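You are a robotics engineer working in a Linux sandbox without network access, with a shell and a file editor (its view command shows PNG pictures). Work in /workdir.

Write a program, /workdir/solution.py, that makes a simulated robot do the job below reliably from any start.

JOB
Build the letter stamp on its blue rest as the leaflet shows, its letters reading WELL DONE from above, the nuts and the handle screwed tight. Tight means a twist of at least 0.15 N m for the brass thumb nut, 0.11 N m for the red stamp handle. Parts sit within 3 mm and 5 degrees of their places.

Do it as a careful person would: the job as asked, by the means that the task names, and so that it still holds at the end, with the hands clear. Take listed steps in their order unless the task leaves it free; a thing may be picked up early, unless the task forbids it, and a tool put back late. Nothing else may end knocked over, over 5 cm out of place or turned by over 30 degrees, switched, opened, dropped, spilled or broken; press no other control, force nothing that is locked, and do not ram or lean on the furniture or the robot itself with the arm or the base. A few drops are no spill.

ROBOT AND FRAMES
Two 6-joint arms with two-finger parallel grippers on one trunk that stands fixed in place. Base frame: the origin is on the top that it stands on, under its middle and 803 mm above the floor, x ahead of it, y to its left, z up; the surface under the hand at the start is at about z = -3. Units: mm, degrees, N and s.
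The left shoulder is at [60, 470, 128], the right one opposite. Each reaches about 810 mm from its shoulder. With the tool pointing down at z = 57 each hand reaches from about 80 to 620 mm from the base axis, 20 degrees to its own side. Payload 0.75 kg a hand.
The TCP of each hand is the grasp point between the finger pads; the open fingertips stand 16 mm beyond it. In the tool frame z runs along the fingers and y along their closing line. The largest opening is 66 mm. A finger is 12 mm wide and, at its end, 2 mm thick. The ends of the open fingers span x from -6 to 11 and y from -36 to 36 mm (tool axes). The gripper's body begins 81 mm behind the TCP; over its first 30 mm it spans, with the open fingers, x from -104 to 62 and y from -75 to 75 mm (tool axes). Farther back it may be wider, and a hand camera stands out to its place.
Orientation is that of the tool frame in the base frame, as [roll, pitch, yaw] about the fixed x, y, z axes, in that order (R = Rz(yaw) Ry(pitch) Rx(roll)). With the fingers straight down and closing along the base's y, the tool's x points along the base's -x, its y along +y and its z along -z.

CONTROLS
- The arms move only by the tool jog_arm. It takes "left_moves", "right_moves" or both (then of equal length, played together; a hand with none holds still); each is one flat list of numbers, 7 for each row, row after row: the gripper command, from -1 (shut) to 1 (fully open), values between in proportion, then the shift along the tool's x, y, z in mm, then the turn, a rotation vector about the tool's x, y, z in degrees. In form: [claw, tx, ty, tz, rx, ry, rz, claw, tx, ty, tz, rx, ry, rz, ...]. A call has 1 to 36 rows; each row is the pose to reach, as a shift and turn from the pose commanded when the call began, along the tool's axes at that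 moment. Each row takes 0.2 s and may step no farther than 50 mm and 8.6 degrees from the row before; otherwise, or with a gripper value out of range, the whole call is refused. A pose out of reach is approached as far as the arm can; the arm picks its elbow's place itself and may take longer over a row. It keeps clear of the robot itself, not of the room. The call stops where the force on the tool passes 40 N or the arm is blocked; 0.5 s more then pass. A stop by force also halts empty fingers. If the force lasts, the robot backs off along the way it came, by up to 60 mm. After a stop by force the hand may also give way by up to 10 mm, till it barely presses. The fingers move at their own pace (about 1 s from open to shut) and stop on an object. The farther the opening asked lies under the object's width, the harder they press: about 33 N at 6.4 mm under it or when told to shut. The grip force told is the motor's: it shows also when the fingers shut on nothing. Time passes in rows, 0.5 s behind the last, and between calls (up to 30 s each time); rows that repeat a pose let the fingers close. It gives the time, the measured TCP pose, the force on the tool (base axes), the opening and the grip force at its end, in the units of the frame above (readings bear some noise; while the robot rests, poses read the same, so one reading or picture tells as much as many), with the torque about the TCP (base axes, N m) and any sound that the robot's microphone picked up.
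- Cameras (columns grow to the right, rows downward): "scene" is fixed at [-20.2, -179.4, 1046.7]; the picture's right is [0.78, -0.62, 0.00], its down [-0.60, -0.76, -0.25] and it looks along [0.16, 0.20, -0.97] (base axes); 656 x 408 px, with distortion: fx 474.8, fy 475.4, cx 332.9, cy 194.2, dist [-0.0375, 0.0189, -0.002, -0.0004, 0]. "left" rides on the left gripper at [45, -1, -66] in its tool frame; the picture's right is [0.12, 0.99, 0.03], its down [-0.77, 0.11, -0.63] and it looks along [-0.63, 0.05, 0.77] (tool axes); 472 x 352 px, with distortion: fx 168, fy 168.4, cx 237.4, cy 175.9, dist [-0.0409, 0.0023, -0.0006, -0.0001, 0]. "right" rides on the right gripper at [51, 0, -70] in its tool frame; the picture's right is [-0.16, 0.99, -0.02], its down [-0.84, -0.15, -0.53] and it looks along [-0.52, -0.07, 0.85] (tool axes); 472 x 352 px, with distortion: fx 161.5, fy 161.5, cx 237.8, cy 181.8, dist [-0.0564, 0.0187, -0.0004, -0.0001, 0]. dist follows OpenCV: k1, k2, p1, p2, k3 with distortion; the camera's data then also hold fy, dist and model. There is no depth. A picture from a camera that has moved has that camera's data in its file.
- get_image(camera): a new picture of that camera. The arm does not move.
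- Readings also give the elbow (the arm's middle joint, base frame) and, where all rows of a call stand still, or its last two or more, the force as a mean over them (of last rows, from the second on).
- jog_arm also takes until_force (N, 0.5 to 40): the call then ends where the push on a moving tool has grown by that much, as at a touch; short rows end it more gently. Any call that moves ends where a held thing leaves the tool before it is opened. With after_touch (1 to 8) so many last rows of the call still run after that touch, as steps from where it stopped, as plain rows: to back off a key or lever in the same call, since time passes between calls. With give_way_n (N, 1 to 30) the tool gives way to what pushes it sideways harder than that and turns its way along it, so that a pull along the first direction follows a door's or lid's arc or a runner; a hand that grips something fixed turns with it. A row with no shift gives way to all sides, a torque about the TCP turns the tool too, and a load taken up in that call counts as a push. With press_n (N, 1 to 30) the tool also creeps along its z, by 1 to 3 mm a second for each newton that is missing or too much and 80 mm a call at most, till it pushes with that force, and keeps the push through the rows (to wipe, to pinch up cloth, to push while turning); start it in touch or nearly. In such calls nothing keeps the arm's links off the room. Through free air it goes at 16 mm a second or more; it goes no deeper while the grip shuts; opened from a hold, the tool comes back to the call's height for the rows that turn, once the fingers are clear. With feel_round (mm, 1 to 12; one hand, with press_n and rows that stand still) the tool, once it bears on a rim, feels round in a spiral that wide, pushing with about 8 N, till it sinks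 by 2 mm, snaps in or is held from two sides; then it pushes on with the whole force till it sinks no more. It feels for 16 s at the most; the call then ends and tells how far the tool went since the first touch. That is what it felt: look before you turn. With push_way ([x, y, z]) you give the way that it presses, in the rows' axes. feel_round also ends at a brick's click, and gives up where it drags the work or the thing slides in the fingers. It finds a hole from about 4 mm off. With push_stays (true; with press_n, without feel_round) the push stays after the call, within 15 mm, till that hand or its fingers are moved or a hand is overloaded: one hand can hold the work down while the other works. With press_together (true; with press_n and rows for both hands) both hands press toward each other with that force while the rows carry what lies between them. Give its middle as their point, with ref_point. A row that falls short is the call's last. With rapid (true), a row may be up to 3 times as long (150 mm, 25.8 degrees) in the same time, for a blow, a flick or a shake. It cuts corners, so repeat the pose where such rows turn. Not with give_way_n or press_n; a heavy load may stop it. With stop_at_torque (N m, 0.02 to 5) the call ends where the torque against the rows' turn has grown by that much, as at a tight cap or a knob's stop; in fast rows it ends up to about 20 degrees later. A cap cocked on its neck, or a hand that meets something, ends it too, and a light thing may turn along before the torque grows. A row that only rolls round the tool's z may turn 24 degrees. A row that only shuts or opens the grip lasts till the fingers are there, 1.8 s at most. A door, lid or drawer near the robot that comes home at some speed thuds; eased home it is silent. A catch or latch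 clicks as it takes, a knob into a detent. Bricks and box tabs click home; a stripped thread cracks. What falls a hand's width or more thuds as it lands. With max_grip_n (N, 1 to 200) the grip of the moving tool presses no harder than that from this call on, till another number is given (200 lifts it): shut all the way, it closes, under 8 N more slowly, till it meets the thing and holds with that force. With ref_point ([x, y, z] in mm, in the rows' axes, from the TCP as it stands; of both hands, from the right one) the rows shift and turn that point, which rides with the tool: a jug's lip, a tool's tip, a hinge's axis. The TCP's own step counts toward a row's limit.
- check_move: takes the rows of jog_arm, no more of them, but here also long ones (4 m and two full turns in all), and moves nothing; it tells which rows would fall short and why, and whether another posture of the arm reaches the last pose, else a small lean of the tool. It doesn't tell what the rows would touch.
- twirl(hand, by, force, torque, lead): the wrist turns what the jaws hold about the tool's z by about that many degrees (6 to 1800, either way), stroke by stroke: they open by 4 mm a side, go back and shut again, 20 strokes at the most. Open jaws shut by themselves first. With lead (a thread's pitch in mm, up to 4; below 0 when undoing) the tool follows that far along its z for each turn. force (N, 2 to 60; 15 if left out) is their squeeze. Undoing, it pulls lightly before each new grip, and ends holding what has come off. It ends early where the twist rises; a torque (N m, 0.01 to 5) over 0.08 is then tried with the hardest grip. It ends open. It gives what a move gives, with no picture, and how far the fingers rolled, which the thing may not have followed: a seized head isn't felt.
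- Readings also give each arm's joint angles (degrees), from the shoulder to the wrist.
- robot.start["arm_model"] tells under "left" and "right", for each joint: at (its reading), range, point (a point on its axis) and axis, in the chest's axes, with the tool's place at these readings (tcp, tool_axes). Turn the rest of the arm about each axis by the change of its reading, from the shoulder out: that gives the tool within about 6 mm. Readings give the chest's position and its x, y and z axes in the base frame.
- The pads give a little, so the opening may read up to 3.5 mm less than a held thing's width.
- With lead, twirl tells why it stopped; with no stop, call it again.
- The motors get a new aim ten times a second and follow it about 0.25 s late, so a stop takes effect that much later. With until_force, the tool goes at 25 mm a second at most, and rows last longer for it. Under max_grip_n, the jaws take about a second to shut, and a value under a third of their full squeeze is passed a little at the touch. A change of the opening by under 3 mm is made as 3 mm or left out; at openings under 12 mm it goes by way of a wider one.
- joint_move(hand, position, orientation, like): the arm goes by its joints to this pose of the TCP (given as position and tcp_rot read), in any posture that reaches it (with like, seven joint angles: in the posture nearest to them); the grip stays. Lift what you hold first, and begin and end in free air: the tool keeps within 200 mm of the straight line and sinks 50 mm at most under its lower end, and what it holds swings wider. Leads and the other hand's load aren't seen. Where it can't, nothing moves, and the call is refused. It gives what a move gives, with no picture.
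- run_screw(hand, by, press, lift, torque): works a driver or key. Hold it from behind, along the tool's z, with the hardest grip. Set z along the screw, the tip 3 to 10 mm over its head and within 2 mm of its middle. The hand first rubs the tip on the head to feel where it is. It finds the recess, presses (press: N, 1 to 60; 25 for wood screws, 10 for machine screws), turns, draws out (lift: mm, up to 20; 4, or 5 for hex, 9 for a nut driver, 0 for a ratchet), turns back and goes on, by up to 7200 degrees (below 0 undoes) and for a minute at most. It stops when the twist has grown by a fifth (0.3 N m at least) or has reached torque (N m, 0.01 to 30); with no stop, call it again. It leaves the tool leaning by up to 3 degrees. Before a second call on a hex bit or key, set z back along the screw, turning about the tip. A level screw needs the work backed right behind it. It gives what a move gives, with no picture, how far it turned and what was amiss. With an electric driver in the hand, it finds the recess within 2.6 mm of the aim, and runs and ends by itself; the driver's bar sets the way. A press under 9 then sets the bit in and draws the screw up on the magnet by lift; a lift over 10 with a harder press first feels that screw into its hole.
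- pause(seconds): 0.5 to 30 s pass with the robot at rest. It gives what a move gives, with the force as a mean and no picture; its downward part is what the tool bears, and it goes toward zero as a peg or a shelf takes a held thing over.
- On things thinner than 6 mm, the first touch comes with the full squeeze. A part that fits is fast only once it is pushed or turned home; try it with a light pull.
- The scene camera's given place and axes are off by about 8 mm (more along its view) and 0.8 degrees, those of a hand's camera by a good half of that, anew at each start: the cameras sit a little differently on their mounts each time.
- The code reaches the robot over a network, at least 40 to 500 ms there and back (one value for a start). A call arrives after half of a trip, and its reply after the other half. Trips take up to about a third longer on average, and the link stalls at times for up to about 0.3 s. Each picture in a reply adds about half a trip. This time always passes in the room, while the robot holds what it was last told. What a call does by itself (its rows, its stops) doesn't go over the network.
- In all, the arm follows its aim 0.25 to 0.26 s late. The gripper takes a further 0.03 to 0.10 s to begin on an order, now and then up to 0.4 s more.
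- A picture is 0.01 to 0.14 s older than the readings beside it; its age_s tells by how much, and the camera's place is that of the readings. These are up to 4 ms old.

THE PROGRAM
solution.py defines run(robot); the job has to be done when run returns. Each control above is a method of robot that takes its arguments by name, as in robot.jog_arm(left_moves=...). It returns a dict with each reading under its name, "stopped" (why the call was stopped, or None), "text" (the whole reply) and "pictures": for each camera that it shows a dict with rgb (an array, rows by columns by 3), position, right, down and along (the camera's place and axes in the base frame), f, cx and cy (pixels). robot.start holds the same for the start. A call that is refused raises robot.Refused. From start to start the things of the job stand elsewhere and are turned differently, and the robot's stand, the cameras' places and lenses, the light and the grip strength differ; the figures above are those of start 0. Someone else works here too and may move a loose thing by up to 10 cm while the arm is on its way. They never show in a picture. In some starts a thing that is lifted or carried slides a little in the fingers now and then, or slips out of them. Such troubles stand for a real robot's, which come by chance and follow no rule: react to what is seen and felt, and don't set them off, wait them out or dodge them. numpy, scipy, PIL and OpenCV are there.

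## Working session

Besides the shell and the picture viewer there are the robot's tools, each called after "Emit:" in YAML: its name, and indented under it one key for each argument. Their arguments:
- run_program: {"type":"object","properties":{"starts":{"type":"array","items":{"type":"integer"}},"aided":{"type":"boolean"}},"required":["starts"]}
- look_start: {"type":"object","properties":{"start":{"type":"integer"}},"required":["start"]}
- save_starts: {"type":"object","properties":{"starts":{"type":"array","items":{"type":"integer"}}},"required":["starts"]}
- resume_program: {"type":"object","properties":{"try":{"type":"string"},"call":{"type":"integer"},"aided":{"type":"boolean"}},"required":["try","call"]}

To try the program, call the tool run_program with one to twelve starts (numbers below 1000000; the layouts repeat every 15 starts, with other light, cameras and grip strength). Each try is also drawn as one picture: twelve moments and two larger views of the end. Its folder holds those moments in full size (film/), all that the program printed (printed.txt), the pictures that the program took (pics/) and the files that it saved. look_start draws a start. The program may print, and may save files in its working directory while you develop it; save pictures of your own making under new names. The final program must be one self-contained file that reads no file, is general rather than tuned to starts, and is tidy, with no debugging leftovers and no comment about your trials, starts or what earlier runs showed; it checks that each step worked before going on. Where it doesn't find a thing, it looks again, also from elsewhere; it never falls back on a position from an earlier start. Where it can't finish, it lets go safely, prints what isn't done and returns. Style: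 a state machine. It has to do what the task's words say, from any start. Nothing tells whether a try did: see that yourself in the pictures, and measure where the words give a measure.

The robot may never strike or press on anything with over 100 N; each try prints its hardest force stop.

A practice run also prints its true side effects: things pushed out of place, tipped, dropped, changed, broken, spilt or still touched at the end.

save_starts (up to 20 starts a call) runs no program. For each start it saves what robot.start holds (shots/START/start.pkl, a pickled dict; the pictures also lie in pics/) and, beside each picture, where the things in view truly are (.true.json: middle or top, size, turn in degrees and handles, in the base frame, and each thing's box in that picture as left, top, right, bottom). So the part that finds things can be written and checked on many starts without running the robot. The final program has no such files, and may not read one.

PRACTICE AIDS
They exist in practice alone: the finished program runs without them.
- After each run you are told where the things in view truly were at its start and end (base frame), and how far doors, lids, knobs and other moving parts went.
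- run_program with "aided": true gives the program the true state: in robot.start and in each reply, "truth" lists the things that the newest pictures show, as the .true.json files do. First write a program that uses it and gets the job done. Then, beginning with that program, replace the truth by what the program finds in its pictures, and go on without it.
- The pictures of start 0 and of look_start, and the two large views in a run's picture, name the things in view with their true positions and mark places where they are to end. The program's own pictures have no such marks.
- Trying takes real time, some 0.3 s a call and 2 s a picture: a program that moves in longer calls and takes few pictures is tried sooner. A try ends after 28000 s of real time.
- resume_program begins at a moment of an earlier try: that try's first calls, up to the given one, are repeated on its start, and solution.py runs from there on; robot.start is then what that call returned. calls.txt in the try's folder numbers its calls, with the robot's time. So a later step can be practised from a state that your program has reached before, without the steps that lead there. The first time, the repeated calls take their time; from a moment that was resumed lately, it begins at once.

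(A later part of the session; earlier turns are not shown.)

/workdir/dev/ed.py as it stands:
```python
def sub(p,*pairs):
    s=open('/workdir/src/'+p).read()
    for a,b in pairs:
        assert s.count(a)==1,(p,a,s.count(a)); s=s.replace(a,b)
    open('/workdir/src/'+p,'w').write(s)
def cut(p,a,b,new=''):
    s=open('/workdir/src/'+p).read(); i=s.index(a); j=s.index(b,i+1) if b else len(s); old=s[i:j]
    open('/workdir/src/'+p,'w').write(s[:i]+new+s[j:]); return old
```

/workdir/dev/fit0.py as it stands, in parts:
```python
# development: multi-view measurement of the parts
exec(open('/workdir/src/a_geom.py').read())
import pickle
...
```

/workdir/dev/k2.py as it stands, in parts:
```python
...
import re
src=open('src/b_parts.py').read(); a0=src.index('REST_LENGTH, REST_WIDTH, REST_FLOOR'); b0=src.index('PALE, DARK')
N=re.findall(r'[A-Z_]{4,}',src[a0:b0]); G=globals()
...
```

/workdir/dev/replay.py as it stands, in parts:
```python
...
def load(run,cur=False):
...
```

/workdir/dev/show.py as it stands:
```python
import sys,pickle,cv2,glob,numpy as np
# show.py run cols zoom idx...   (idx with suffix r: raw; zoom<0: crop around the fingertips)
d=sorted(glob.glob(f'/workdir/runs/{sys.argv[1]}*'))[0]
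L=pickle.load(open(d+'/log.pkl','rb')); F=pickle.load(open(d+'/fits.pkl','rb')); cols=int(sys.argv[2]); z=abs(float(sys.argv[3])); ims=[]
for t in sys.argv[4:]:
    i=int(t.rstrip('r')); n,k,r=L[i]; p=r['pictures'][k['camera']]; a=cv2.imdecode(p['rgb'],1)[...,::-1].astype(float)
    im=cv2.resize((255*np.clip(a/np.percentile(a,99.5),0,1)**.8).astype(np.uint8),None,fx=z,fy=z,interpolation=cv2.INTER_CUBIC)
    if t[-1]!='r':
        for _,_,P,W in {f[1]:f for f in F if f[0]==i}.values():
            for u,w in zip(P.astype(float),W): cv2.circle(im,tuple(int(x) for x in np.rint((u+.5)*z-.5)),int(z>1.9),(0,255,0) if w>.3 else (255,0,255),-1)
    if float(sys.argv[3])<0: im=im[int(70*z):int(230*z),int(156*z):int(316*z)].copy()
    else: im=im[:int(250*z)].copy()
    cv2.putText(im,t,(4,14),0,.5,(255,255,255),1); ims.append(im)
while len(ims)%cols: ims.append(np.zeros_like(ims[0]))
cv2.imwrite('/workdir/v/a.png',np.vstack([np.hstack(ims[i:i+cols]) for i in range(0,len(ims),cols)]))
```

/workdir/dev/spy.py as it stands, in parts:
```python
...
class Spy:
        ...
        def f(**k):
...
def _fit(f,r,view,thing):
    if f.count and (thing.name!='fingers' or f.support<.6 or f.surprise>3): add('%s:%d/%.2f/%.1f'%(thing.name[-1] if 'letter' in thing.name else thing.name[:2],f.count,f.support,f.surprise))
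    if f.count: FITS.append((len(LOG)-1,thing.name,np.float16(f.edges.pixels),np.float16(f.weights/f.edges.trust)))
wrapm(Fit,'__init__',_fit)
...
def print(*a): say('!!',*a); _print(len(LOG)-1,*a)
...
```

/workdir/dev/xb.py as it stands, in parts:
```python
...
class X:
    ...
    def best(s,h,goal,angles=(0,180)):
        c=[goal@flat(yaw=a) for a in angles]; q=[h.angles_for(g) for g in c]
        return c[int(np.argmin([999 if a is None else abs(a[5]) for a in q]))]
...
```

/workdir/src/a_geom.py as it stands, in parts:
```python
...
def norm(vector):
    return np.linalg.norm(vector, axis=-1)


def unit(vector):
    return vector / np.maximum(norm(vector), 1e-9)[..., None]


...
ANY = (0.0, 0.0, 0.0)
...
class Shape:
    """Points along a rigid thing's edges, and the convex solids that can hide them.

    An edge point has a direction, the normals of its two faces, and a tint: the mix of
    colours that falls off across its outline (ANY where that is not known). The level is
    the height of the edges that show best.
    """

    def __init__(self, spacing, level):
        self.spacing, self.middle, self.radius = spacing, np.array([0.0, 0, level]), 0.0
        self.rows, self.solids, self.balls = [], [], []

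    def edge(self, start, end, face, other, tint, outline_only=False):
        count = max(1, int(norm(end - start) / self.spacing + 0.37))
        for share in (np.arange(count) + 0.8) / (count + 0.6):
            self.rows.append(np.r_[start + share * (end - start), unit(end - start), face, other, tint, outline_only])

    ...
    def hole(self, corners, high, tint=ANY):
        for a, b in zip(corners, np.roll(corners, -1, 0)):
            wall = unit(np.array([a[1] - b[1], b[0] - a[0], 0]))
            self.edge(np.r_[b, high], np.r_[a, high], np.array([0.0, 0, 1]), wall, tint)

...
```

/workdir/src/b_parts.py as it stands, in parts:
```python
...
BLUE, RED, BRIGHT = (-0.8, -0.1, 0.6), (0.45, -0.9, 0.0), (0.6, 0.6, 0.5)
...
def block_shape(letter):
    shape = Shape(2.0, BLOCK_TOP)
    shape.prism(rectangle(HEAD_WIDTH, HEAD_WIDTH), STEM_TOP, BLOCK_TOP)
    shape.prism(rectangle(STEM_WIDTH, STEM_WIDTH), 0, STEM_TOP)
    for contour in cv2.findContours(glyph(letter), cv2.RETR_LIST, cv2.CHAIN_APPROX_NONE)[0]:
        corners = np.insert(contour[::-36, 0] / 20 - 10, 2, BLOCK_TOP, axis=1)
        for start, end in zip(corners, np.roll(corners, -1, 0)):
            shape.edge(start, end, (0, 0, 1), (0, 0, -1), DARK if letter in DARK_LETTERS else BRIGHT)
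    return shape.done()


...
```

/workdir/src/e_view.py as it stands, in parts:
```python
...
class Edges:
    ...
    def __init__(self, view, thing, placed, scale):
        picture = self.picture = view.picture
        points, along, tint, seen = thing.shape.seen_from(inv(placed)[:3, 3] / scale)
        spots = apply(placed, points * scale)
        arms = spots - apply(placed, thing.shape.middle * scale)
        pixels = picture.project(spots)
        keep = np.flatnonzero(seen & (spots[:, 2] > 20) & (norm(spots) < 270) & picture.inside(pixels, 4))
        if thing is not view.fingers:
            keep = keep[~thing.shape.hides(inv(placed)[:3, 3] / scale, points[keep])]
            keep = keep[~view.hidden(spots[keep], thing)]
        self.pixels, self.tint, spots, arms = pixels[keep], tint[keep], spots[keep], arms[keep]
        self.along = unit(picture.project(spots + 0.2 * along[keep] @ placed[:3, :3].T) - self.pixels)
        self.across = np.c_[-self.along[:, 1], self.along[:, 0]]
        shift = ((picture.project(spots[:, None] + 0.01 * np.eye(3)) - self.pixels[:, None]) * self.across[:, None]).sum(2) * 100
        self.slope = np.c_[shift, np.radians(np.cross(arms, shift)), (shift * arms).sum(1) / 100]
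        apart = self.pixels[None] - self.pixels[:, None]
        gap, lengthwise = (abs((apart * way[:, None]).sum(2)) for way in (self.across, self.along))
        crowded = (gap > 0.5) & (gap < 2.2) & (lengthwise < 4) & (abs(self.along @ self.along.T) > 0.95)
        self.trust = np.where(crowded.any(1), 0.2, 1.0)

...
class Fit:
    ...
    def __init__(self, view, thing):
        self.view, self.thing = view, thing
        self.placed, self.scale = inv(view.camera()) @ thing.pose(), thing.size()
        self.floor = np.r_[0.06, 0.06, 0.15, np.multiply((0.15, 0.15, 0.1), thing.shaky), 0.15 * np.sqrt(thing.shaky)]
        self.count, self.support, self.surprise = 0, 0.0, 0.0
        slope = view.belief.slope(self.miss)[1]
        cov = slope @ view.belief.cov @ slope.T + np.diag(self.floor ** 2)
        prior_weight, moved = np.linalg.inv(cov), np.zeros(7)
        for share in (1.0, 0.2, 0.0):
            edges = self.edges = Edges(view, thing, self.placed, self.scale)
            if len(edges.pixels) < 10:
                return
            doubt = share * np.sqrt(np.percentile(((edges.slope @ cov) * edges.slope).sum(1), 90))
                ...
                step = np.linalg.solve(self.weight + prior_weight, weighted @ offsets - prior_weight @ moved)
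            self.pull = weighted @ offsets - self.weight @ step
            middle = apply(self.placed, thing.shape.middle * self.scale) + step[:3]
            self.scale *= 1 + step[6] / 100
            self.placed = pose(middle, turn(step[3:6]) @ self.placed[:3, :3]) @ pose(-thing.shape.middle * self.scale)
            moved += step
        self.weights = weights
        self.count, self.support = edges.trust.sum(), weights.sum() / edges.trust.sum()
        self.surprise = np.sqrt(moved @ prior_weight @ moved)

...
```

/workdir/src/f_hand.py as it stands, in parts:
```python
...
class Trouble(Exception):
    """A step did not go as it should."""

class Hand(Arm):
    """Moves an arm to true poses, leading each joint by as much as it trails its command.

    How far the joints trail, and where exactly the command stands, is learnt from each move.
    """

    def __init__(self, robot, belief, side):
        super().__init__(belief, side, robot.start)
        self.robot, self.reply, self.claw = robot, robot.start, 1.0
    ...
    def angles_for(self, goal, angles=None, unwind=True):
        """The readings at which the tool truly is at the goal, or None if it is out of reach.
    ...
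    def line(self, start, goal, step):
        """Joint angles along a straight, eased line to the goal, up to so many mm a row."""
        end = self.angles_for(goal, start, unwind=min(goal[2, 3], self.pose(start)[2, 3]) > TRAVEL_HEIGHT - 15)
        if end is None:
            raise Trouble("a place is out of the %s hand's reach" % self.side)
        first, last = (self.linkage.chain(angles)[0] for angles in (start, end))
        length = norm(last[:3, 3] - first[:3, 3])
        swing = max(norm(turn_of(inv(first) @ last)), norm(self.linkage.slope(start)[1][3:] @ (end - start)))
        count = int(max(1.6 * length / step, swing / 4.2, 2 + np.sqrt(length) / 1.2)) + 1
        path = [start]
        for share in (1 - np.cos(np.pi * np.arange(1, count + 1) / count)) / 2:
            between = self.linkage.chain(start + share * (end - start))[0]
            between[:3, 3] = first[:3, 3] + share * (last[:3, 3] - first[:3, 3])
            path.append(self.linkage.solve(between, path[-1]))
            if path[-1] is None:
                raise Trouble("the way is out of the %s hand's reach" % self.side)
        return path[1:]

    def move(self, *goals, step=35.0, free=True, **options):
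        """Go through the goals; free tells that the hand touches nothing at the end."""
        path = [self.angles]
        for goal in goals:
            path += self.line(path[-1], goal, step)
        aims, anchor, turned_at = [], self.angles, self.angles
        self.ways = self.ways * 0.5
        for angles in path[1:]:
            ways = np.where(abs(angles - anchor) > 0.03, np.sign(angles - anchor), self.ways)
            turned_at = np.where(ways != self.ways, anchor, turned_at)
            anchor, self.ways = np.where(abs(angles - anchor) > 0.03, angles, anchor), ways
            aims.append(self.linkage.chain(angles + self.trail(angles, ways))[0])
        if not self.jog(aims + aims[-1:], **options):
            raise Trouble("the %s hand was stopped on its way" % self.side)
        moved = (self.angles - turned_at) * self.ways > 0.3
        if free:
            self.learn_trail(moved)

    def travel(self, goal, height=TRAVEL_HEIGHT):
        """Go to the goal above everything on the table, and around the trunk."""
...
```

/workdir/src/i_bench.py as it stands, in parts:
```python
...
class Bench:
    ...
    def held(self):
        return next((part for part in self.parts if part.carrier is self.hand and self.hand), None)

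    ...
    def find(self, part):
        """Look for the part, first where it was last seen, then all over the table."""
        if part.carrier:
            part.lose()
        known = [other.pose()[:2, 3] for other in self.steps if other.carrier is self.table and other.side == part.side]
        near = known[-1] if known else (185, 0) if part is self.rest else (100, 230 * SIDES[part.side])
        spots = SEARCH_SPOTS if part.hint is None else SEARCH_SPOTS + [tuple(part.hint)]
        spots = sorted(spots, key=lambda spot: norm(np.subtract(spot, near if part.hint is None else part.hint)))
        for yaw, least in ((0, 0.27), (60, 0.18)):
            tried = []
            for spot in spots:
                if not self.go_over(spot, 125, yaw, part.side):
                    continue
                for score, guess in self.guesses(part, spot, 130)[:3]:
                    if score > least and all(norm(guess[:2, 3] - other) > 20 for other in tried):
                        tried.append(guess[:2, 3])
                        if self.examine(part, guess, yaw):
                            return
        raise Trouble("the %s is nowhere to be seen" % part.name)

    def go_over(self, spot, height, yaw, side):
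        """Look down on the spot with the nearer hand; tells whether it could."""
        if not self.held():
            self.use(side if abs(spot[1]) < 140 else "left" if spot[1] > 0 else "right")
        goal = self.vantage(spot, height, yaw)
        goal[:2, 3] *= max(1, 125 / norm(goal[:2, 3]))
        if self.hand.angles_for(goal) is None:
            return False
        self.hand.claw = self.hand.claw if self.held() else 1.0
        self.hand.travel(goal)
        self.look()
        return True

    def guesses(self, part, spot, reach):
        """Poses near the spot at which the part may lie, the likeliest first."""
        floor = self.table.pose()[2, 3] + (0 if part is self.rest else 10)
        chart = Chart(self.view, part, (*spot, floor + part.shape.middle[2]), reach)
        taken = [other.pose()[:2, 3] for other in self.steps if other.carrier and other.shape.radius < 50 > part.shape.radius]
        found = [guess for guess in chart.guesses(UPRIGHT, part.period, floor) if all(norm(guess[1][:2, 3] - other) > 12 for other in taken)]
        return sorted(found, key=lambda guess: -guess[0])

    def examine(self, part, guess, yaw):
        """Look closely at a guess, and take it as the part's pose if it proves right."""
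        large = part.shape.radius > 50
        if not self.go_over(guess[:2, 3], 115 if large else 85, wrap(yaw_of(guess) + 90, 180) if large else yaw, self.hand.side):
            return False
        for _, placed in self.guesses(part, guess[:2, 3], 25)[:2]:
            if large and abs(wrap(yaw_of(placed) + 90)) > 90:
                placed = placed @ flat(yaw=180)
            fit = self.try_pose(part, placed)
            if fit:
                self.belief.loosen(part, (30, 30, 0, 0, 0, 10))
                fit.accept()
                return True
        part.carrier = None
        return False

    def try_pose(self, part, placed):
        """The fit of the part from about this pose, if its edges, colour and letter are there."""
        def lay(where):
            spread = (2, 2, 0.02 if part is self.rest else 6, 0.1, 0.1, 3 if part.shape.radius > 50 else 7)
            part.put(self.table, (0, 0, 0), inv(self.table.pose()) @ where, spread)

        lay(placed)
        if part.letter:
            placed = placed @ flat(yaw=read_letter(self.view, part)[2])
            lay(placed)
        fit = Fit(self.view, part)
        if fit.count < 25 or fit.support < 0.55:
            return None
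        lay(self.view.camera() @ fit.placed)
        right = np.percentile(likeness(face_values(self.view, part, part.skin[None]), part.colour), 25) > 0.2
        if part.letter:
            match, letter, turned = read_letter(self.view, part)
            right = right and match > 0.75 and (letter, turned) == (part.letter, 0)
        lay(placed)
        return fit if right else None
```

Emit:
run_program:
  starts: [3]
  aided: true

```text
start 3: the program ran to its end; ended at 277 s after 109 calls; force stops 0; side effects: none; picture: runs/016_start3/film.png
truly, at the start (base frame, mm): blue stamp rest middle [169.0, -11.0, 9.0], turned -92.0 degrees; white letter frame middle [104.0, -245.0, 35.0], turned 84.0 degrees; red letter block middle [123.0, 175.0, 20.0], turned 99.0 degrees; yellow letter block middle [59.0, 286.0, 20.0], turned -171.0 degrees; green letter block middle [128.0, 136.0, 20.0], turned 102.0 degrees; green letter block middle [118.0, 214.0, 20.0], turned -77.0 degrees; blue letter block middle [79.0, 130.0, 20.0], turned -85.0 degrees; orange letter block middle [113.0, 253.0, 20.0], turned -179.0 degrees; purple letter block middle [108.0, 292.0, 20.0], turned 8.0 degrees; yellow letter block middle [69.0, 208.0, 20.0], turned 1.0 degrees; brown back plate middle [182.0, -260.0, 24.0], turned 91.0 degrees; brass thumb nut middle [48.0, -183.0, 12.0], turned 116.0 degrees; brass thumb nut middle [37.0, -308.0, 12.0], turned 144.0 degrees; red stamp handle middle [17.0, -251.0, 27.0], turned 155.0 degrees; cream stamp middle [411.0, -510.0, 17.0], turned 53.0 degrees; cream stamp cap middle [411.0, -510.0, 3.0], turned 53.0 degrees
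truly, at the end (base frame, mm): blue stamp rest middle [169.0, -11.0, 9.0], turned -92.0 degrees; white letter frame middle [104.0, -245.0, 35.0], turned 84.0 degrees; red letter block middle [123.0, 175.0, 20.0], turned 99.0 degrees; yellow letter block middle [59.0, 286.0, 20.0], turned -171.0 degrees; green letter block middle [128.0, 136.0, 20.0], turned 102.0 degrees; green letter block middle [118.0, 214.0, 20.0], turned -77.0 degrees; blue letter block middle [79.0, 130.0, 20.0], turned -85.0 degrees; orange letter block middle [113.0, 253.0, 20.0], turned -179.0 degrees; purple letter block middle [108.0, 292.0, 20.0], turned 8.0 degrees; yellow letter block middle [69.0, 208.0, 20.0], turned 1.0 degrees; brown back plate middle [182.0, -260.0, 24.0], turned 91.0 degrees; brass thumb nut middle [48.0, -183.0, 12.0], turned 116.0 degrees; brass thumb nut middle [37.0, -308.0, 12.0], turned 144.0 degrees; red stamp handle middle [17.0, -251.0, 27.0], turned 155.0 degrees; blank white sheet middle [287.0, 328.0, -2.0], its own corners [[202.0, 424.0, 1.0], [226.0, 215.0, 2.0], [373.0, 232.0, -2.0], [349.0, 441.0, -2.0]], 100% lying open; stamped sheet middle [347.0, -343.0, -2.0], its own corners [[244.0, -241.0, 0.0], [249.0, -454.0, -2.0], [453.0, -447.0, 1.0], [444.0, -232.0, -2.0]], 100% lying open
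truly, parts that move: red ink pad lid turns from 0 (shut) to 178 (open) degrees: -0 at the start, -0 to -0 on the way, -0 at the end
45 nut: the right hand was stopped on its way
54 nut: the right hand was stopped on its way
63 nut: the right hand was stopped on its way
72 nut: the right hand was stopped on its way
81 nut: the right hand was stopped on its way
90 nut: the right hand was stopped on its way
99 nut: the right hand was stopped on its way
108 nut: the right hand was stopped on its way
109 Not done: frame, plate, nut, nut, handle.
calls 110 pics 41 (192 23) real 222 cpu 8
```

```bash
cd /workdir && sed -n '/^FOUND plate/,/^RECOVER/p' runs/016_start3/say.txt | cut -c1-200 | head -24
```

```text
FOUND plate (35.8 -237.1 38.3) -96 tilt 0
FIND nut
  go 33 r (30 -230 125) err (-0.4 0.1 -0.3) 0.3 F (0 -3 -3) j7 97
 look 34 | guess 0.51@42,-192 0.49@31,-310 0.37@25,-160
  go 35 r (59 -192 85) err (1.1 0.3 0.4) 0.2 F (-0 0 2) j7 90
 look 36 | guess 0.53@42,-189 0.23@26,-176 0.22@42,-167 nu:13/0.90/1.8
  go 37 r (46 -310 86) err (-0.7 -0.1 0.6) 0.2 F (-1 0 2) j7 95
 look 38 | guess 0.45@32,-314 0.22@51,-327 0.21@9,-317 nu:35/0.77/1.1
FOUND nut (33.3 -313.7 5.7) -6 tilt 0
FIND nut
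  go 39 r (29 -230 125) err (-1.4 0.2 -0.1) 0.2 F (1 -2 -2) j7 97
 look 40 | guess 0.54@42,-191 0.34@24,-158 0.33@51,-341
  go 41 r (59 -190 86) err (1.0 0.5 0.5) 0.3 F (0 1 2) j7 89
 look 42 | guess 0.54@42,-188 0.23@26,-176 0.21@42,-167 nu:10/0.90/1.5
  go 43 r (40 -159 86) err (-0.1 0.0 1.1) 0.2 F (1 -0 1) j7 93
 look 44 | guess 0.35@24,-151 0.29@33,-154 0.27@34,-137 nu:45/0.31/1.3 nu:41/0.31/1.1
   # 45 {'right hand out of reach, approached as far as the arm can': "row 24 (row 24: the arm would meet the robot's body; short by 7.0 mm and 0.0 degrees)"}
!! nut: the right hand was stopped on its way
RECOVER nut t=113 s=1.016
```

```bash
cd /workdir && sed -n '/^FIND plate/,/^FOUND plate/p' runs/016_start3/say.txt | cut -c1-200 | head -24; python dev/show.py 016 2 1.5 26 28 30 32
```

```text
FIND plate
  go 29 r (114 -230 124) err (-1.1 -0.1 -0.5) 0.4 F (-1 -2 -0) j7 77
 look 30 | guess 0.39@42,-242 0.37@134,-218 0.35@160,-262
  go 31 r (57 -243 117) err (-0.2 -0.1 1.5) 0.3 F (1 4 0) j7 96
 look 32 | guess 0.35@40,-246 0.23@42,-220 pl:226/0.62/5.9
FOUND plate (35.8 -237.1 38.3) -96 tilt 0
```

View /workdir/v/a.png

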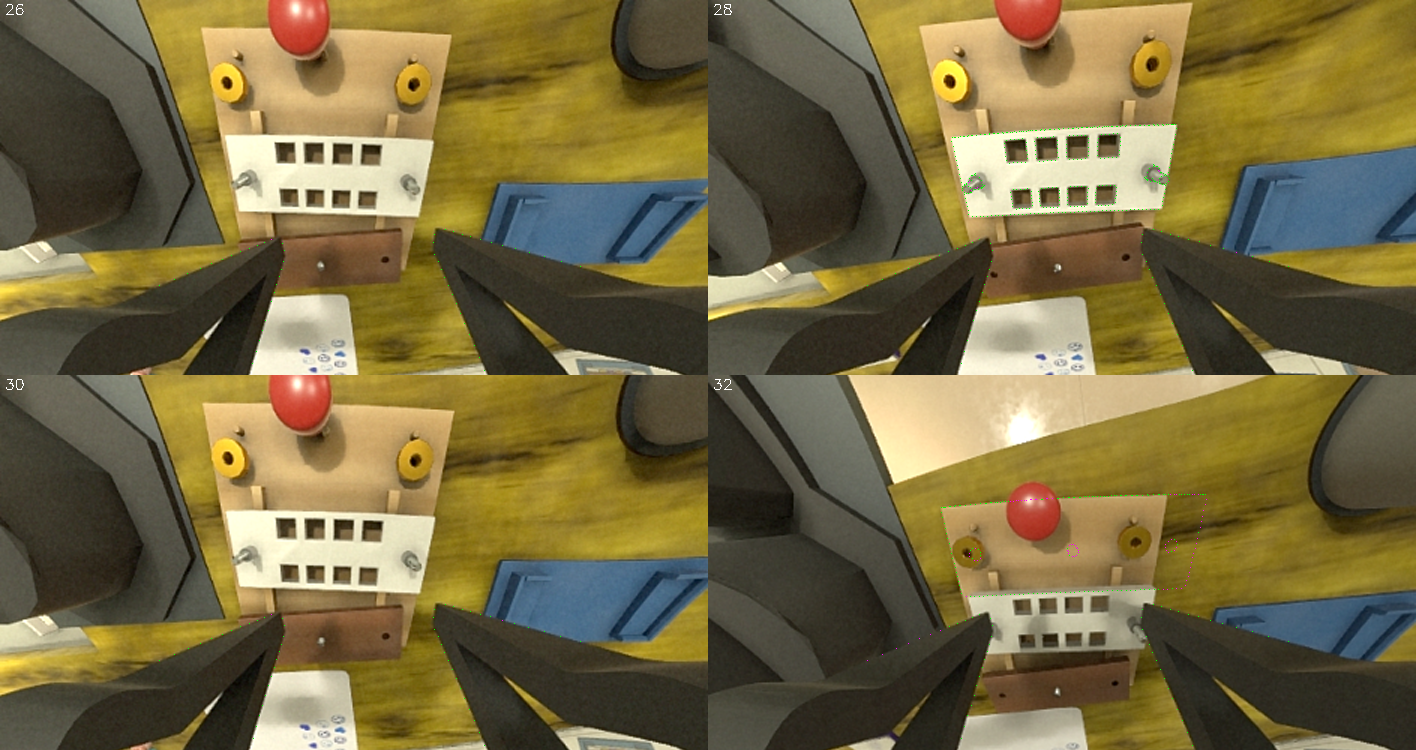

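```bash
cd /workdir && python - <<'E'
exec(open('/workdir/dev/ed.py').read())
sub('a_geom.py',('def edge(self, start, end, face, other, tint, outline_only=False):','def edge(self, start, end, face, other, tint, outline_only=False, mark=False):'),
('face, other, tint, outline_only])','face, other, tint, outline_only, mark])'),
('np.array([0.0, 0, 1]), wall, tint)','np.array([0.0, 0, 1]), wall, tint, mark=True)'),
('''(ANY where that is not known). The level is
    the height of the edges that show best.''','''(ANY where that is not known). Marks are
    the edges of holes and letters. The level is the height of the edges that show best.'''))
sub('b_parts.py',('else BRIGHT)','else BRIGHT, mark=True)'))
sub('e_view.py',("        self.along = unit(","        self.marks = np.isin(keep, np.flatnonzero(thing.shape.rows[:, 16]))\n        self.along = unit("),
("self.count, self.support, self.surprise = 0, 0.0, 0.0","self.count, self.support, self.marks, self.surprise = 0, 0.0, 1.0, 0.0"),
("        self.surprise = np.sqrt(","        if edges.marks.any():\n            self.marks = weights[edges.marks].sum() / edges.trust[edges.marks].sum()\n        self.surprise = np.sqrt("))
sub('i_bench.py',("if fit.count < 25 or fit.support < 0.55:","if fit.count < 25 or fit.support < 0.55 or fit.marks < 0.45 or fit.surprise > 4.5:"),
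("""        if self.hand.angles_for(goal) is None:
            return False
        self.hand.claw = self.hand.claw if self.held() else 1.0
        self.hand.travel(goal)
""","""        self.hand.claw = self.hand.claw if self.held() else 1.0
        try:
            self.hand.travel(goal, height)
        except OutOfReach:
            return False
"""),("115 if large else 85","115 if large else 95"))
cut('i_bench.py','        for yaw, least in','        raise Trouble("the %s is nowhere','''        for yaw in (0, 60):
            least, untried, tried = 0.46, [], []
            for spot in spots:
                if self.go_over(spot, 130, yaw, part.side):
                    least = max(least - 0.06, 0.2)
                    untried = sorted(untried + self.guesses(part, spot, 130)[:3], key=lambda guess: guess[0])
                while untried and untried[-1][0] > least:
                    guess = untried.pop()[1]
                    if all(norm(guess[:2, 3] - other) > 15 for other in tried):
                        tried.append(guess[:2, 3])
                        if self.examine(part, guess, yaw):
                            return
''')
sub('i_bench.py',("if large else yaw, self.hand.side)","if large else yaw, part.side)"))
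sub('f_hand.py',('class Hand(Arm):','class OutOfReach(Trouble):\n    """The arm cannot get there."""\n\n\nclass Hand(Arm):'),
('raise Trouble("a place','raise OutOfReach("a place'),('raise Trouble("the way','raise OutOfReach("the way'),
('''            raise Trouble("the %s hand was stopped on its way" % self.side)
''','''            raise Trouble(self.reply["stopped"]) if self.reply["stopped"] else OutOfReach("the %s hand fell short" % self.side)
'''),('swing / 4.2, 2 + np.sqrt(length) / 1.2)','swing / 5, 1 + np.sqrt(length) / 1.4)'))
s=open('/workdir/dev/spy.py').read()
s=s.replace("f.support,f.surprise))\n","f.support,f.surprise)+('m%.1f'%f.marks if f.marks<.6 else ''))\n")
open('/workdir/dev/spy.py','w').write(s)
E
python dev/build.py spy x5
```

```text
1441 lines
```

Emit:
run_program:
  starts: [3]
  aided: true

```text
start 3: the program ran to its end; ended at 896 s after 537 calls; force stops 0; side effects: none; picture: runs/017_start3/film.png
truly, at the start (base frame, mm): blue stamp rest middle [169.0, -11.0, 9.0], turned -92.0 degrees; white letter frame middle [104.0, -245.0, 35.0], turned 84.0 degrees; red letter block middle [123.0, 175.0, 20.0], turned 99.0 degrees; yellow letter block middle [59.0, 286.0, 20.0], turned -171.0 degrees; green letter block middle [128.0, 136.0, 20.0], turned 102.0 degrees; green letter block middle [118.0, 214.0, 20.0], turned -77.0 degrees; blue letter block middle [79.0, 130.0, 20.0], turned -85.0 degrees; orange letter block middle [113.0, 253.0, 20.0], turned -179.0 degrees; purple letter block middle [108.0, 292.0, 20.0], turned 8.0 degrees; yellow letter block middle [69.0, 208.0, 20.0], turned 1.0 degrees; brown back plate middle [182.0, -260.0, 24.0], turned 91.0 degrees; brass thumb nut middle [48.0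, -183.0, 12.0], turned 116.0 degrees; brass thumb nut middle [37.0, -308.0, 12.0], turned 144.0 degrees; red stamp handle middle [17.0, -251.0, 27.0], turned 155.0 degrees; cream stamp middle [411.0, -510.0, 17.0], turned 53.0 degrees; cream stamp cap middle [411.0, -510.0, 3.0], turned 53.0 degrees
truly, at the end (base frame, mm): blue stamp rest middle [168.0, -9.0, 9.0], turned -93.0 degrees; white letter frame middle [168.0, -10.0, 33.0], turned 87.0 degrees; red letter block middle [123.0, 175.0, 20.0], turned 99.0 degrees; yellow letter block middle [59.0, 286.0, 20.0], turned -171.0 degrees; green letter block middle [128.0, 136.0, 20.0], turned 102.0 degrees; green letter block middle [118.0, 214.0, 20.0], turned -77.0 degrees; blue letter block middle [79.0, 130.0, 20.0], turned -85.0 degrees; orange letter block middle [113.0, 253.0, 20.0], turned -179.0 degrees; purple letter block middle [108.0, 292.0, 20.0], turned 8.0 degrees; yellow letter block middle [69.0, 208.0, 20.0], turned 1.0 degrees; brown back plate middle [169.0, -11.0, 43.0], turned 87.0 degrees; brass thumb nut middle [166.0, -69.0, 50.0], turned 34.0 degrees; brass thumb nut middle [171.0, 49.0, 53.0], turned -163.0 degrees; red stamp handle middle [169.0, -11.0, 65.0], turned -62.0 degrees; blank white sheet middle [287.0, 328.0, -2.0], its own corners [[202.0, 424.0, 1.0], [226.0, 215.0, 2.0], [373.0, 232.0, -2.0], [349.0, 441.0, -2.0]], 100% lying open; stamped sheet middle [347.0, -343.0, -2.0], its own corners [[244.0, -241.0, 0.0], [249.0, -454.0, -2.0], [453.0, -447.0, 1.0], [444.0, -232.0, -2.0]], 100% lying open
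truly, parts that move: red ink pad lid turns from 0 (shut) to 178 (open) degrees: -0 at the start, -0 to -0 on the way, -0 at the end
537 The stamp is built.
calls 538 pics 117 (1081 73) real 1172 cpu 20
```

```bash
cd /workdir && sed -n '/^GRASP nut/,$p' runs/017_start3/say.txt | cut -c1-190 | head -90
```

```text
GRASP nut t=174 s=1.020
  go 90 r (33 -312 54) err (0.2 -0.2 -0.4) 0.3 F (-0 0 2) j7 -11
 look 91 nu:55/0.75/3.9 nu:55/0.74/3.9
  go 92 r (34 -312 24) err (0.4 -0.0 -0.2) 0.0 F (-1 1 2) j7 -9
 look 93 nu:63/0.70/1.4
  claw 94 0 21.4 32.8
CARRY nut t=186 s=1.019
  go 95 r (35 -311 49) err (-0.1 0.5 -0.1) 0.2 F (0 -0 -3) j7 -9
  go 97 r (169 44 104) err (0.9 -0.9 -1.2) 0.3 F (0 2 -0) j7 -159
 look 98 nu:45/0.77/3.1 re:216/0.62/3.8 re:215/0.64/2.3 fr:62/0.63/2.6 pl:70/0.82/2.6m0.6 hand (-0.1 -0.1 -21.2) 0.0 off (1.5 1.2 40.4)
SEAT nut t=197 s=1.021
  go 99 r (167 45 78) err (-0.5 -0.9 -0.2) 0.3 F (-0 -1 -0) j7 -157
 look 100 nu:45/0.77/1.4 re:163/0.66/1.3 fr:44/0.67/1.1 pl:85/0.73/1.4 hand (-0.0 -0.0 -21.4) 0.0 off (0.8 -0.5 14.5)
  go 101 r (167 45 73) err (-0.0 0.1 -1.8) 0.1 F (-2 -3 -2) j7 -156
  go 102 r (167 46 71) err (0.1 0.6 3.6) 0.2 F (-0 -3 5) j7 -156
 look 103 nu:45/0.75/1.7 re:162/0.64/0.8 fr:43/0.72/1.3 pl:83/0.77/2.5 hand (0.0 -0.0 -21.5) 0.0 off (-0.2 -0.3 6.9)
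  go 104 r (167 46 77) err (-0.4 0.1 -0.9) 0.1 F (0 1 -5) j7 -155
 look 105 nu:45/0.75/1.2 re:162/0.67/1.7 fr:45/0.70/4.1 fr:45/0.71/0.6 pl:85/0.42/2.9 pl:92/0.61/3.8m0.1 hand (0.1 -0.0 -21.5) 0.1 off (0.5 -0.5 14.0)
  go 106 r (167 45 72) err (-0.6 -1.1 -3.0) 0.2 F (-0 -3 -1) j7 -155
  go 107 r (167 46 75) err (-0.4 -0.0 1.2) 0.1 F (-2 -7 -3) j7 -155
  go 108 r (167 46 71) err (-0.5 -0.3 3.2) 0.2 F (-1 -3 5) j7 -155
 look 109 nu:44/0.76/1.5 re:163/0.68/1.3 fr:32/0.62/1.2 fr:43/0.59/0.6 pl:84/0.60/2.6 pl:88/0.65/2.0m0.1 hand (0.1 -0.0 -21.6) 0.1 off (-0.3 -0.4 6.8)
SCREW nut r(169 -11 9)/-92/0 f(169 -11 33)/87/0 n(172 48 56)/-90/0
  twist 112 323 True j7 168.0 M 0.06 lag 0.6 w 21.4 F (0 1 12) (-0.3 1.3 27.4)
  claw 113 30 30.4 0.0
  twist 116 -327 True j7 -158.4 M -0.03 lag -0.2 w 30.4 F (0 2 1) (0.5 -0.4 20.4)
 look 117 re:156/0.64/1.8 fr:38/0.68/3.9 fr:37/0.70/1.0 pl:101/0.58/2.2 pl:100/0.58/2.7 nu:62/0.64/3.4 off (1.0 -0.1 6.3)
  go 118 r (167 48 70) err (0.1 0.1 1.3) 0.2 F (0 0 -2) j7 -159
  claw 119 0 22.0 9.9 f(169 -10 33)/88/0 n(172 48 55)/-53/0
  twist 122 327 True j7 167.7 M 0.04 lag 0.1 w 22.0 F (1 3 -0) (0.2 1.8 32.1)
  claw 123 30 30.0 0.0
  twist 126 -327 True j7 -158.9 M 0.00 lag 0.1 w 30.0 F (1 3 -0) (-1.6 1.5 31.7)
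 look 127 re:146/0.65/0.5 fr:23/0.62/0.9 fr:44/0.45/1.7m0.3 pl:97/0.61/2.4 pl:97/0.64/1.4 nu:56/0.76/2.1 off (0.7 0.3 6.4)
  go 128 r (166 48 69) err (-1.3 0.5 0.2) 0.2 F (0 1 2) j7 -159
  claw 129 0 23.0 9.5 f(169 -10 33)/88/0 n(172 48 54)/5/0
  twist 132 327 True j7 167.5 M 0.06 lag 0.3 w 22.1 F (0 -1 3) (0.1 -1.5 21.6)
  claw 133 30 30.2 0.0
  twist 136 -327 True j7 -159.1 M 0.00 lag -0.1 w 30.2 F (-1 -1 -1) (0.3 -2.1 20.8)
 look 137 re:153/0.56/0.9 re:153/0.55/0.6 fr:31/0.69/1.3 pl:102/0.57/1.6 pl:102/0.56/2.2 nu:63/0.70/1.4 off (0.4 -0.0 5.9)
  go 138 r (168 50 69) err (0.4 2.3 1.1) 0.2 F (-0 0 -3) j7 -159
  claw 139 0 19.8 9.6 f(169 -10 33)/88/0 n(172 48 53)/55/0
   # 140 {'stopped': 'stopped in row 7 (right hand): the held thing left the tool; the commanded pose is now the measured one', 'stopped in row 7 (right hand)': 'the held thing left the tool
  twist 140 327 False j7 -109.6 M 0.03 lag 0.0 w 0.0 F (1 3 1) (9.8 2.7 32.4)
  claw 141 30 30.0 0.0
  twist 142 -49 True j7 -158.5 M -0.03 lag -0.6 w 30.0 F (-1 0 -1) (8.7 2.6 32.3)
 look 143 re:144/0.66/0.9 fr:21/0.79/1.9 pl:96/0.61/6.1 pl:90/0.68/4.4 nu:52/0.76/1.9 off (0.8 0.1 6.1)
  go 144 r (165 49 72) err (-1.7 1.1 3.4) 0.2 F (0 4 0) j7 -159
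  claw 145 0 22.1 10.4 r(169 -11 9)/-92/0 f(168 -12 33)/88/0 n(171 47 53)/28/0
  claw 146 0 21.6 31.8
  twist 147 2 True j7 -157.9 M 0.03 lag 0.3 w 21.6 F (2 2 2) (0.3 0.1 29.2)
  twist 148 2 True j7 -155.9 M 0.02 lag 0.3 w 21.6 F (1 -2 1) (0.4 -0.0 29.2)
  twist 149 2 True j7 -153.8 M -0.01 lag 0.2 w 21.6 F (2 -2 1) (0.4 -0.1 29.2)
  twist 150 2 True j7 -151.5 M 0.03 lag -0.1 w 21.6 F (1 -2 0) (0.5 -0.2 29.2)
  twist 151 2 True j7 -149.8 M 0.04 lag 0.2 w 21.6 F (1 -1 1) (0.5 -0.2 29.2)
 look 152 off (0.8 0.1 6.1) r(169 -11 9)/-92/0 f(168 -12 33)/88/0 n(170 47 53)/19/0
  twist 153 2 True j7 -147.9 M 0.02 lag 0.2 w 21.6 F (2 2 1) (0.6 -0.3 29.2)
  twist 154 2 True j7 -145.8 M 0.06 lag 0.1 w 21.6 F (1 -1 1) (0.7 -0.4 29.1)
  twist 155 2 True j7 -143.6 M -0.01 lag -0.1 w 21.6 F (0 -2 0) (0.8 -0.3 29.0)
  twist 156 2 True j7 -142.0 M 0.04 lag 0.3 w 21.6 F (1 -1 1) (0.8 -0.4 29.0)
  twist 157 2 True j7 -139.8 M 0.01 lag 0.1 w 21.6 F (-0 -1 -0) (0.8 -0.4 29.0)
 look 158 off (0.8 0.1 6.1) r(169 -11 9)/-92/0 f(168 -12 33)/88/0 n(170 47 53)/8/0
  twist 159 2 True j7 -137.5 M 0.00 lag -0.2 w 21.6 F (2 -0 -0) (0.9 -0.5 29.0)
  twist 160 2 True j7 -135.7 M 0.05 lag 0.0 w 21.6 F (-0 -4 1) (0.7 -0.6 29.4)
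  twist 161 2 True j7 -133.7 M 0.04 lag 0.0 w 21.6 F (-1 -5 0) (0.5 -1.0 29.9)
  twist 162 2 True j7 -131.6 M 0.03 lag 0.0 w 21.6 F (2 -1 0) (0.5 -0.6 29.9)
  twist 163 2 True j7 -130.0 M 0.01 lag 0.3 w 21.6 F (1 -2 0) (0.5 -0.7 29.9)
 look 164 off (0.8 0.1 6.1) r(169 -11 9)/-92/0 f(168 -11 34)/88/1 n(170 48 54)/-2/1
  twist 165 2 True j7 -127.8 M 0.03 lag 0.1 w 21.6 F (0 -2 -0) (0.5 -0.9 29.9)
  twist 166 2 True j7 -125.6 M 0.04 lag -0.1 w 21.6 F (-0 -1 -1) (0.8 -0.9 29.4)
  twist 167 2 True j7 -123.8 M 0.04 lag 0.1 w 21.4 F (1 -1 1) (0.8 -0.9 29.4)
  twist 168 2 True j7 -122.1 M 0.01 lag 0.4 w 21.4 F (-0 -4 -1) (0.6 -1.1 29.7)
  twist 169 2 True j7 -120.0 M 0.02 lag 0.3 w 21.4 F (1 3 0) (0.6 -0.8 29.7)
 look 170 off (0.8 0.1 6.1) r(169 -11 9)/-92/0 f(168 -11 33)/88/1 n(170 48 54)/-12/1
  twist 171 2 True j7 -117.8 M 0.02 lag 0.2 w 21.4 F (-1 -6 0) (0.3 -1.2 29.9)
  twist 172 2 True j7 -115.8 M 0.03 lag 0.1 w 21.4 F (2 2 1) (0.4 -0.4 29.9)
  twist 173 2 True j7 -113.7 M 0.04 lag 0.0 w 21.4 F (0 -1 -0) (0.4 -0.4 29.9)
  twist 174 2 True j7 -111.6 M 0.06 lag 0.0 w 21.4 F (0 -1 1) (0.4 -0.4 29.9)
  twist 175 2 True j7 -109.7 M 0.04 lag 0.0 w 21.4 F (1 -2 0) (0.3 -0.4 29.9)
 look 176 off (0.8 0.1 6.1) r(169 -11 9)/-92/0 f(168 -11 34)/88/1 n(170 48 54)/-22/1
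  twist 177 4 True j7 -106.0 M 0.00 lag 0.3 w 21.4 F (1 -1 -1) (0.3 -0.4 29.9)
  twist 178 4 True j7 -101.8 M 0.02 lag 0.2 w 21.4 F (1 -1 -0) (0.3 -0.4 29.9)
  twist 179 4 True j7 -97.8 M 0.00 lag 0.1 w 21.4 F (2 -1 0) (0.4 -0.4 29.9)
  twist 180 4 True j7 -94.0 M 0.03 lag 0.3 w 21.4 F (1 -5 -0) (0.5 -0.5 30.2)
  twist 181 4 True j7 -89.7 M 0.06 lag 0.0 w 21.4 F (2 2 1) (0.5 -0.5 30.2)
 look 182 off (0.8 0.1 6.1) r(169 -11 9)/-92/0 f(168 -10 34)/88/2 n(170 49 54)/-43/2
  twist 183 4 True j7 -86.0 M 0.04 lag 0.3 w 21.4 F (1 2 1) (0.5 -0.6 30.3)
  twist 184 4 True j7 -82.0 M 0.05 lag 0.3 w 21.4 F (1 2 -1) (0.5 -0.7 30.3)
  twist 185 4 True j7 -78.0 M 0.05 lag 0.3 w 21.4 F (2 1 3) (0.5 -0.7 30.2)
  twist 186 4 True j7 -74.0 M 0.06 lag 0.2 w 21.4 F (2 3 6) (1.5 -1.5 29.0)
  twist 187 4 True j7 -70.2 M 0.04 lag 0.4 w 21.4 F (0 -0 5) (1.4 -1.5 29.0)
```

```bash
cd /workdir && cat > dev/calls.py <<'E'
import sys,glob,pickle,numpy as np
np.set_printoptions(suppress=True,precision=1,linewidth=200)
L=pickle.load(open(sorted(glob.glob(f'/workdir/runs/{sys.argv[1]}*'))[0]+'/log.pkl','rb'))
f=lambda v,p=1:' '.join('%.*f'%(p,x) for x in v)
for i in range(int(sys.argv[2]),int(sys.argv[3])+1):
    n,k,r=L[i]
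    if n=='jog_arm':
        s='left' if 'left_moves' in k else 'right'; m=k[s+'_moves']
        print(i,len(m)//7,f(m[-6:]),'|',f(np.array(r[s+'_joint angles'])[[0,1,3,4,5,6]]),'|',f(r[s+'_position']),'|',f(r[s+'_ft_force'],0),'|',f(r[s+'_moment'],2),r[s+'_width'],'t%.1f'%r['clock'],*[a[:60]+str(r[a])[:60] for a in r if 'joints allow' in a])
E
python dev/calls.py 017 108 144
```

```text
108 8 -2.5 1.8 15.2 -0.4 -0.8 0.1 | 77.3 38.5 61.6 1.9 79.5 -155.2 | 169.7 48.6 73.6 | -1 -3 5 | -0.11 -0.14 -0.01 21.4 t210.9 right joints allow a turn about the tool's z of[330.0, -20.0]
110 19 0.0 0.0 0.4 0.0 0.0 149.8 | 77.4 38.4 61.8 1.9 79.2 -5.6 | 169.8 49.0 73.1 | -1 -2 5 | -0.13 -0.02 0.02 21.4 t215.8 right joints allow a turn about the tool's z of[180.0, -170.0]
111 19 0.0 0.0 0.4 0.0 -0.0 149.8 | 77.3 38.5 61.9 1.9 79.0 144.2 | 169.7 49.3 72.6 | -0 0 11 | -0.19 -0.03 0.06 21.4 t220.3 right joints allow a turn about the tool's z of[30.0, -320.0]
112 4 -0.0 0.0 0.1 -0.0 -0.0 23.7 | 77.4 38.4 61.9 1.9 79.0 168.0 | 169.7 49.4 72.5 | 0 1 12 | -0.18 -0.03 0.06 21.4 t221.8 right joints allow a turn about the tool's z of[0.0, -340.0]
113 2 0.0 0.0 0.0 0.0 0.0 0.0 | 77.3 38.6 61.9 1.9 78.9 168.0 | 170.0 49.1 70.7 | 1 0 1 | -0.16 0.03 0.03 30.4 t223.1 right joints allow a turn about the tool's z of[0.0, -340.0]
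114 6 0.0 0.0 -0.4 0.0 0.0 -130.8 | 77.3 39.1 62.1 2.0 78.8 37.9 | 170.2 48.5 65.8 | 1 4 1 | -0.08 -0.01 0.03 30.4 t225.0 right joints allow a turn about the tool's z of[130.0, -210.0]
115 6 -0.0 0.0 -0.4 -0.0 -0.0 -130.8 | 77.2 39.1 62.1 1.9 78.8 -92.9 | 170.6 48.2 65.5 | 1 1 0 | -0.01 0.02 0.02 30.4 t226.9 right joints allow a turn about the tool's z of[260.0, -80.0]
116 4 0.0 0.0 -0.2 0.0 -0.0 -65.4 | 77.2 39.1 62.1 2.0 78.9 -158.4 | 170.4 47.7 65.4 | 0 2 1 | -0.10 0.07 -0.03 30.4 t228.4 right joints allow a turn about the tool's z of[330.0, -10.0]
118 4 3.4 -5.4 -21.8 0.6 2.1 -1.1 | 77.4 38.7 61.3 1.9 79.3 -159.0 | 169.8 50.4 72.8 | 0 0 -2 | 0.11 -0.01 -0.02 30.4 t230.4 right joints allow a turn about the tool's z of[330.0, -10.0]
119 4 0.0 0.0 0.0 0.0 0.0 0.0 | 77.4 38.7 60.6 1.8 79.9 -159.2 | 170.3 51.0 76.1 | 1 2 0 | -0.03 0.01 0.00 22.0 t232.5 right joints allow a turn about the tool's z of[330.0, -10.0]
120 18 0.0 0.0 0.4 -0.0 0.0 143.6 | 77.5 38.6 60.6 1.8 80.1 -16.2 | 169.4 51.0 77.4 | 0 4 0 | -0.13 -0.01 0.09 22.0 t237.0 right joints allow a turn about the tool's z of[190.0, -160.0]
121 18 0.0 0.0 0.4 0.0 -0.0 143.6 | 77.5 38.6 60.6 1.8 80.0 127.7 | 168.9 51.5 77.4 | 1 3 0 | -0.22 0.10 0.03 22.0 t241.3 right joints allow a turn about the tool's z of[40.0, -300.0]
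122 6 0.0 0.0 0.1 -0.0 -0.0 39.9 | 77.5 38.6 60.7 1.7 79.8 167.7 | 170.1 51.9 77.2 | 1 3 -0 | -0.11 0.07 0.04 22.0 t243.2 right joints allow a turn about the tool's z of[0.0, -340.0]
123 2 0.0 0.0 0.0 0.0 0.0 0.0 | 77.5 38.6 60.8 1.7 79.4 167.7 | 169.8 52.6 76.6 | 3 8 -0 | -0.10 0.04 0.00 30.0 t244.5 right joints allow a turn about the tool's z of[0.0, -340.0]
124 6 0.0 -0.0 -0.4 -0.0 0.0 -130.7 | 77.7 38.6 60.8 1.6 79.6 37.5 | 168.5 52.3 76.6 | 1 4 -0 | -0.01 -0.01 0.00 30.0 t246.5 right joints allow a turn about the tool's z of[130.0, -210.0]
125 6 0.0 0.0 -0.4 -0.0 -0.0 -130.7 | 77.7 38.6 60.8 1.7 79.7 -93.3 | 168.1 51.9 76.6 | 0 0 -2 | 0.14 -0.04 0.01 30.0 t248.4 right joints allow a turn about the tool's z of[260.0, -80.0]
126 4 0.0 0.0 -0.2 0.0 -0.0 -65.4 | 77.7 38.6 60.8 1.7 79.8 -158.9 | 168.3 51.6 76.8 | 1 3 -0 | -0.11 -0.02 0.00 30.0 t249.9 right joints allow a turn about the tool's z of[330.0, -10.0]
128 4 -3.5 4.0 20.6 -0.6 -2.1 -0.0 | 77.6 38.8 61.3 1.7 79.2 -159.0 | 168.4 50.9 71.7 | 0 1 2 | -0.14 -0.01 -0.01 30.0 t251.8 right joints allow a turn about the tool's z of[330.0, -10.0]
129 4 0.0 0.0 0.0 0.0 0.0 0.0 | 77.5 39.2 61.3 1.7 79.3 -159.1 | 169.4 49.7 68.5 | 0 1 2 | -0.13 -0.04 0.00 23.0 t254.1 right joints allow a turn about the tool's z of[330.0, -10.0]
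130 18 0.0 -0.0 0.4 0.0 0.0 143.6 | 77.4 39.3 61.5 1.9 79.5 -16.1 | 169.4 48.8 67.0 | -1 -6 1 | 0.09 -0.02 0.06 22.9 t258.4 right joints allow a turn about the tool's z of[190.0, -160.0]
131 18 0.0 -0.0 0.4 0.0 -0.0 143.6 | 77.2 39.4 61.3 2.1 79.4 127.5 | 170.7 48.9 67.0 | 0 -2 5 | 0.07 0.04 0.02 22.1 t262.7 right joints allow a turn about the tool's z of[40.0, -300.0]
132 6 0.0 0.0 0.1 -0.0 -0.0 39.9 | 77.3 39.4 61.3 2.0 79.5 167.4 | 169.8 48.9 66.7 | 0 -1 3 | 0.05 -0.13 0.06 22.1 t264.6 right joints allow a turn about the tool's z of[0.0, -340.0]
133 2 0.0 0.0 0.0 0.0 0.0 0.0 | 77.3 39.4 61.6 2.0 79.0 167.9 | 170.3 49.7 65.3 | 1 4 1 | -0.11 0.10 -0.02 30.2 t265.9 right joints allow a turn about the tool's z of[0.0, -340.0]
134 6 0.0 -0.0 -0.4 0.0 0.0 -130.8 | 77.3 39.4 61.6 2.0 79.5 37.3 | 170.0 47.9 65.4 | -1 -6 -0 | 0.10 -0.01 0.02 30.2 t267.9 right joints allow a turn about the tool's z of[130.0, -210.0]
135 6 0.0 -0.0 -0.4 -0.0 -0.0 -130.8 | 77.3 39.4 61.5 1.8 79.4 -93.3 | 170.5 48.4 65.7 | -0 -1 2 | -0.15 0.01 0.01 30.2 t269.8 right joints allow a turn about the tool's z of[260.0, -80.0]
136 4 0.0 0.0 -0.2 0.0 -0.0 -65.4 | 77.3 39.4 61.5 2.0 79.5 -159.1 | 170.0 48.3 65.9 | -1 -1 -1 | -0.06 0.00 0.00 30.2 t271.2 right joints allow a turn about the tool's z of[330.0, -10.0]
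138 4 4.4 -3.7 -19.9 0.7 2.5 -0.4 | 77.3 39.3 60.4 1.9 79.7 -159.1 | 170.7 52.6 72.0 | -0 0 -3 | 0.13 0.01 -0.02 30.2 t273.2 right joints allow a turn about the tool's z of[330.0, -10.0]
139 4 0.0 0.0 0.0 0.0 0.0 0.0 | 77.3 38.9 60.3 1.6 79.3 -159.2 | 172.3 54.0 76.7 | 1 2 -0 | 0.13 0.01 -0.02 19.8 t275.9 right joints allow a turn about the tool's z of[330.0, -10.0]
140 18 -0.0 0.0 0.4 0.0 -0.0 143.6 | 76.6 38.8 60.3 1.2 79.2 -109.7 | 180.2 52.9 77.4 | 1 3 1 | -0.14 0.06 0.03 0.0 t278.5 right joints allow a turn about the tool's z of[280.0, -60.0]
141 4 0.0 0.0 0.0 0.0 0.0 0.0 | 76.5 38.8 60.3 1.4 79.1 -109.7 | 180.5 53.3 77.4 | 0 4 0 | -0.09 0.00 0.05 30.0 t280.4 right joints allow a turn about the tool's z of[280.0, -60.0]
142 4 0.0 0.0 -0.1 0.0 0.0 -49.5 | 76.7 38.8 60.3 1.3 79.4 -158.5 | 179.1 52.8 77.3 | -1 0 -1 | 0.01 0.03 -0.03 30.0 t281.9 right joints allow a turn about the tool's z of[330.0, -10.0]
144 5 -9.8 -8.7 3.2 0.2 -1.5 -1.1 | 77.6 38.8 60.8 2.0 79.9 -159.0 | 167.6 51.2 74.9 | 0 4 0 | -0.04 -0.01 -0.04 30.0 t284.1 right joints allow a turn about the tool's z of[330.0, -10.0]
```

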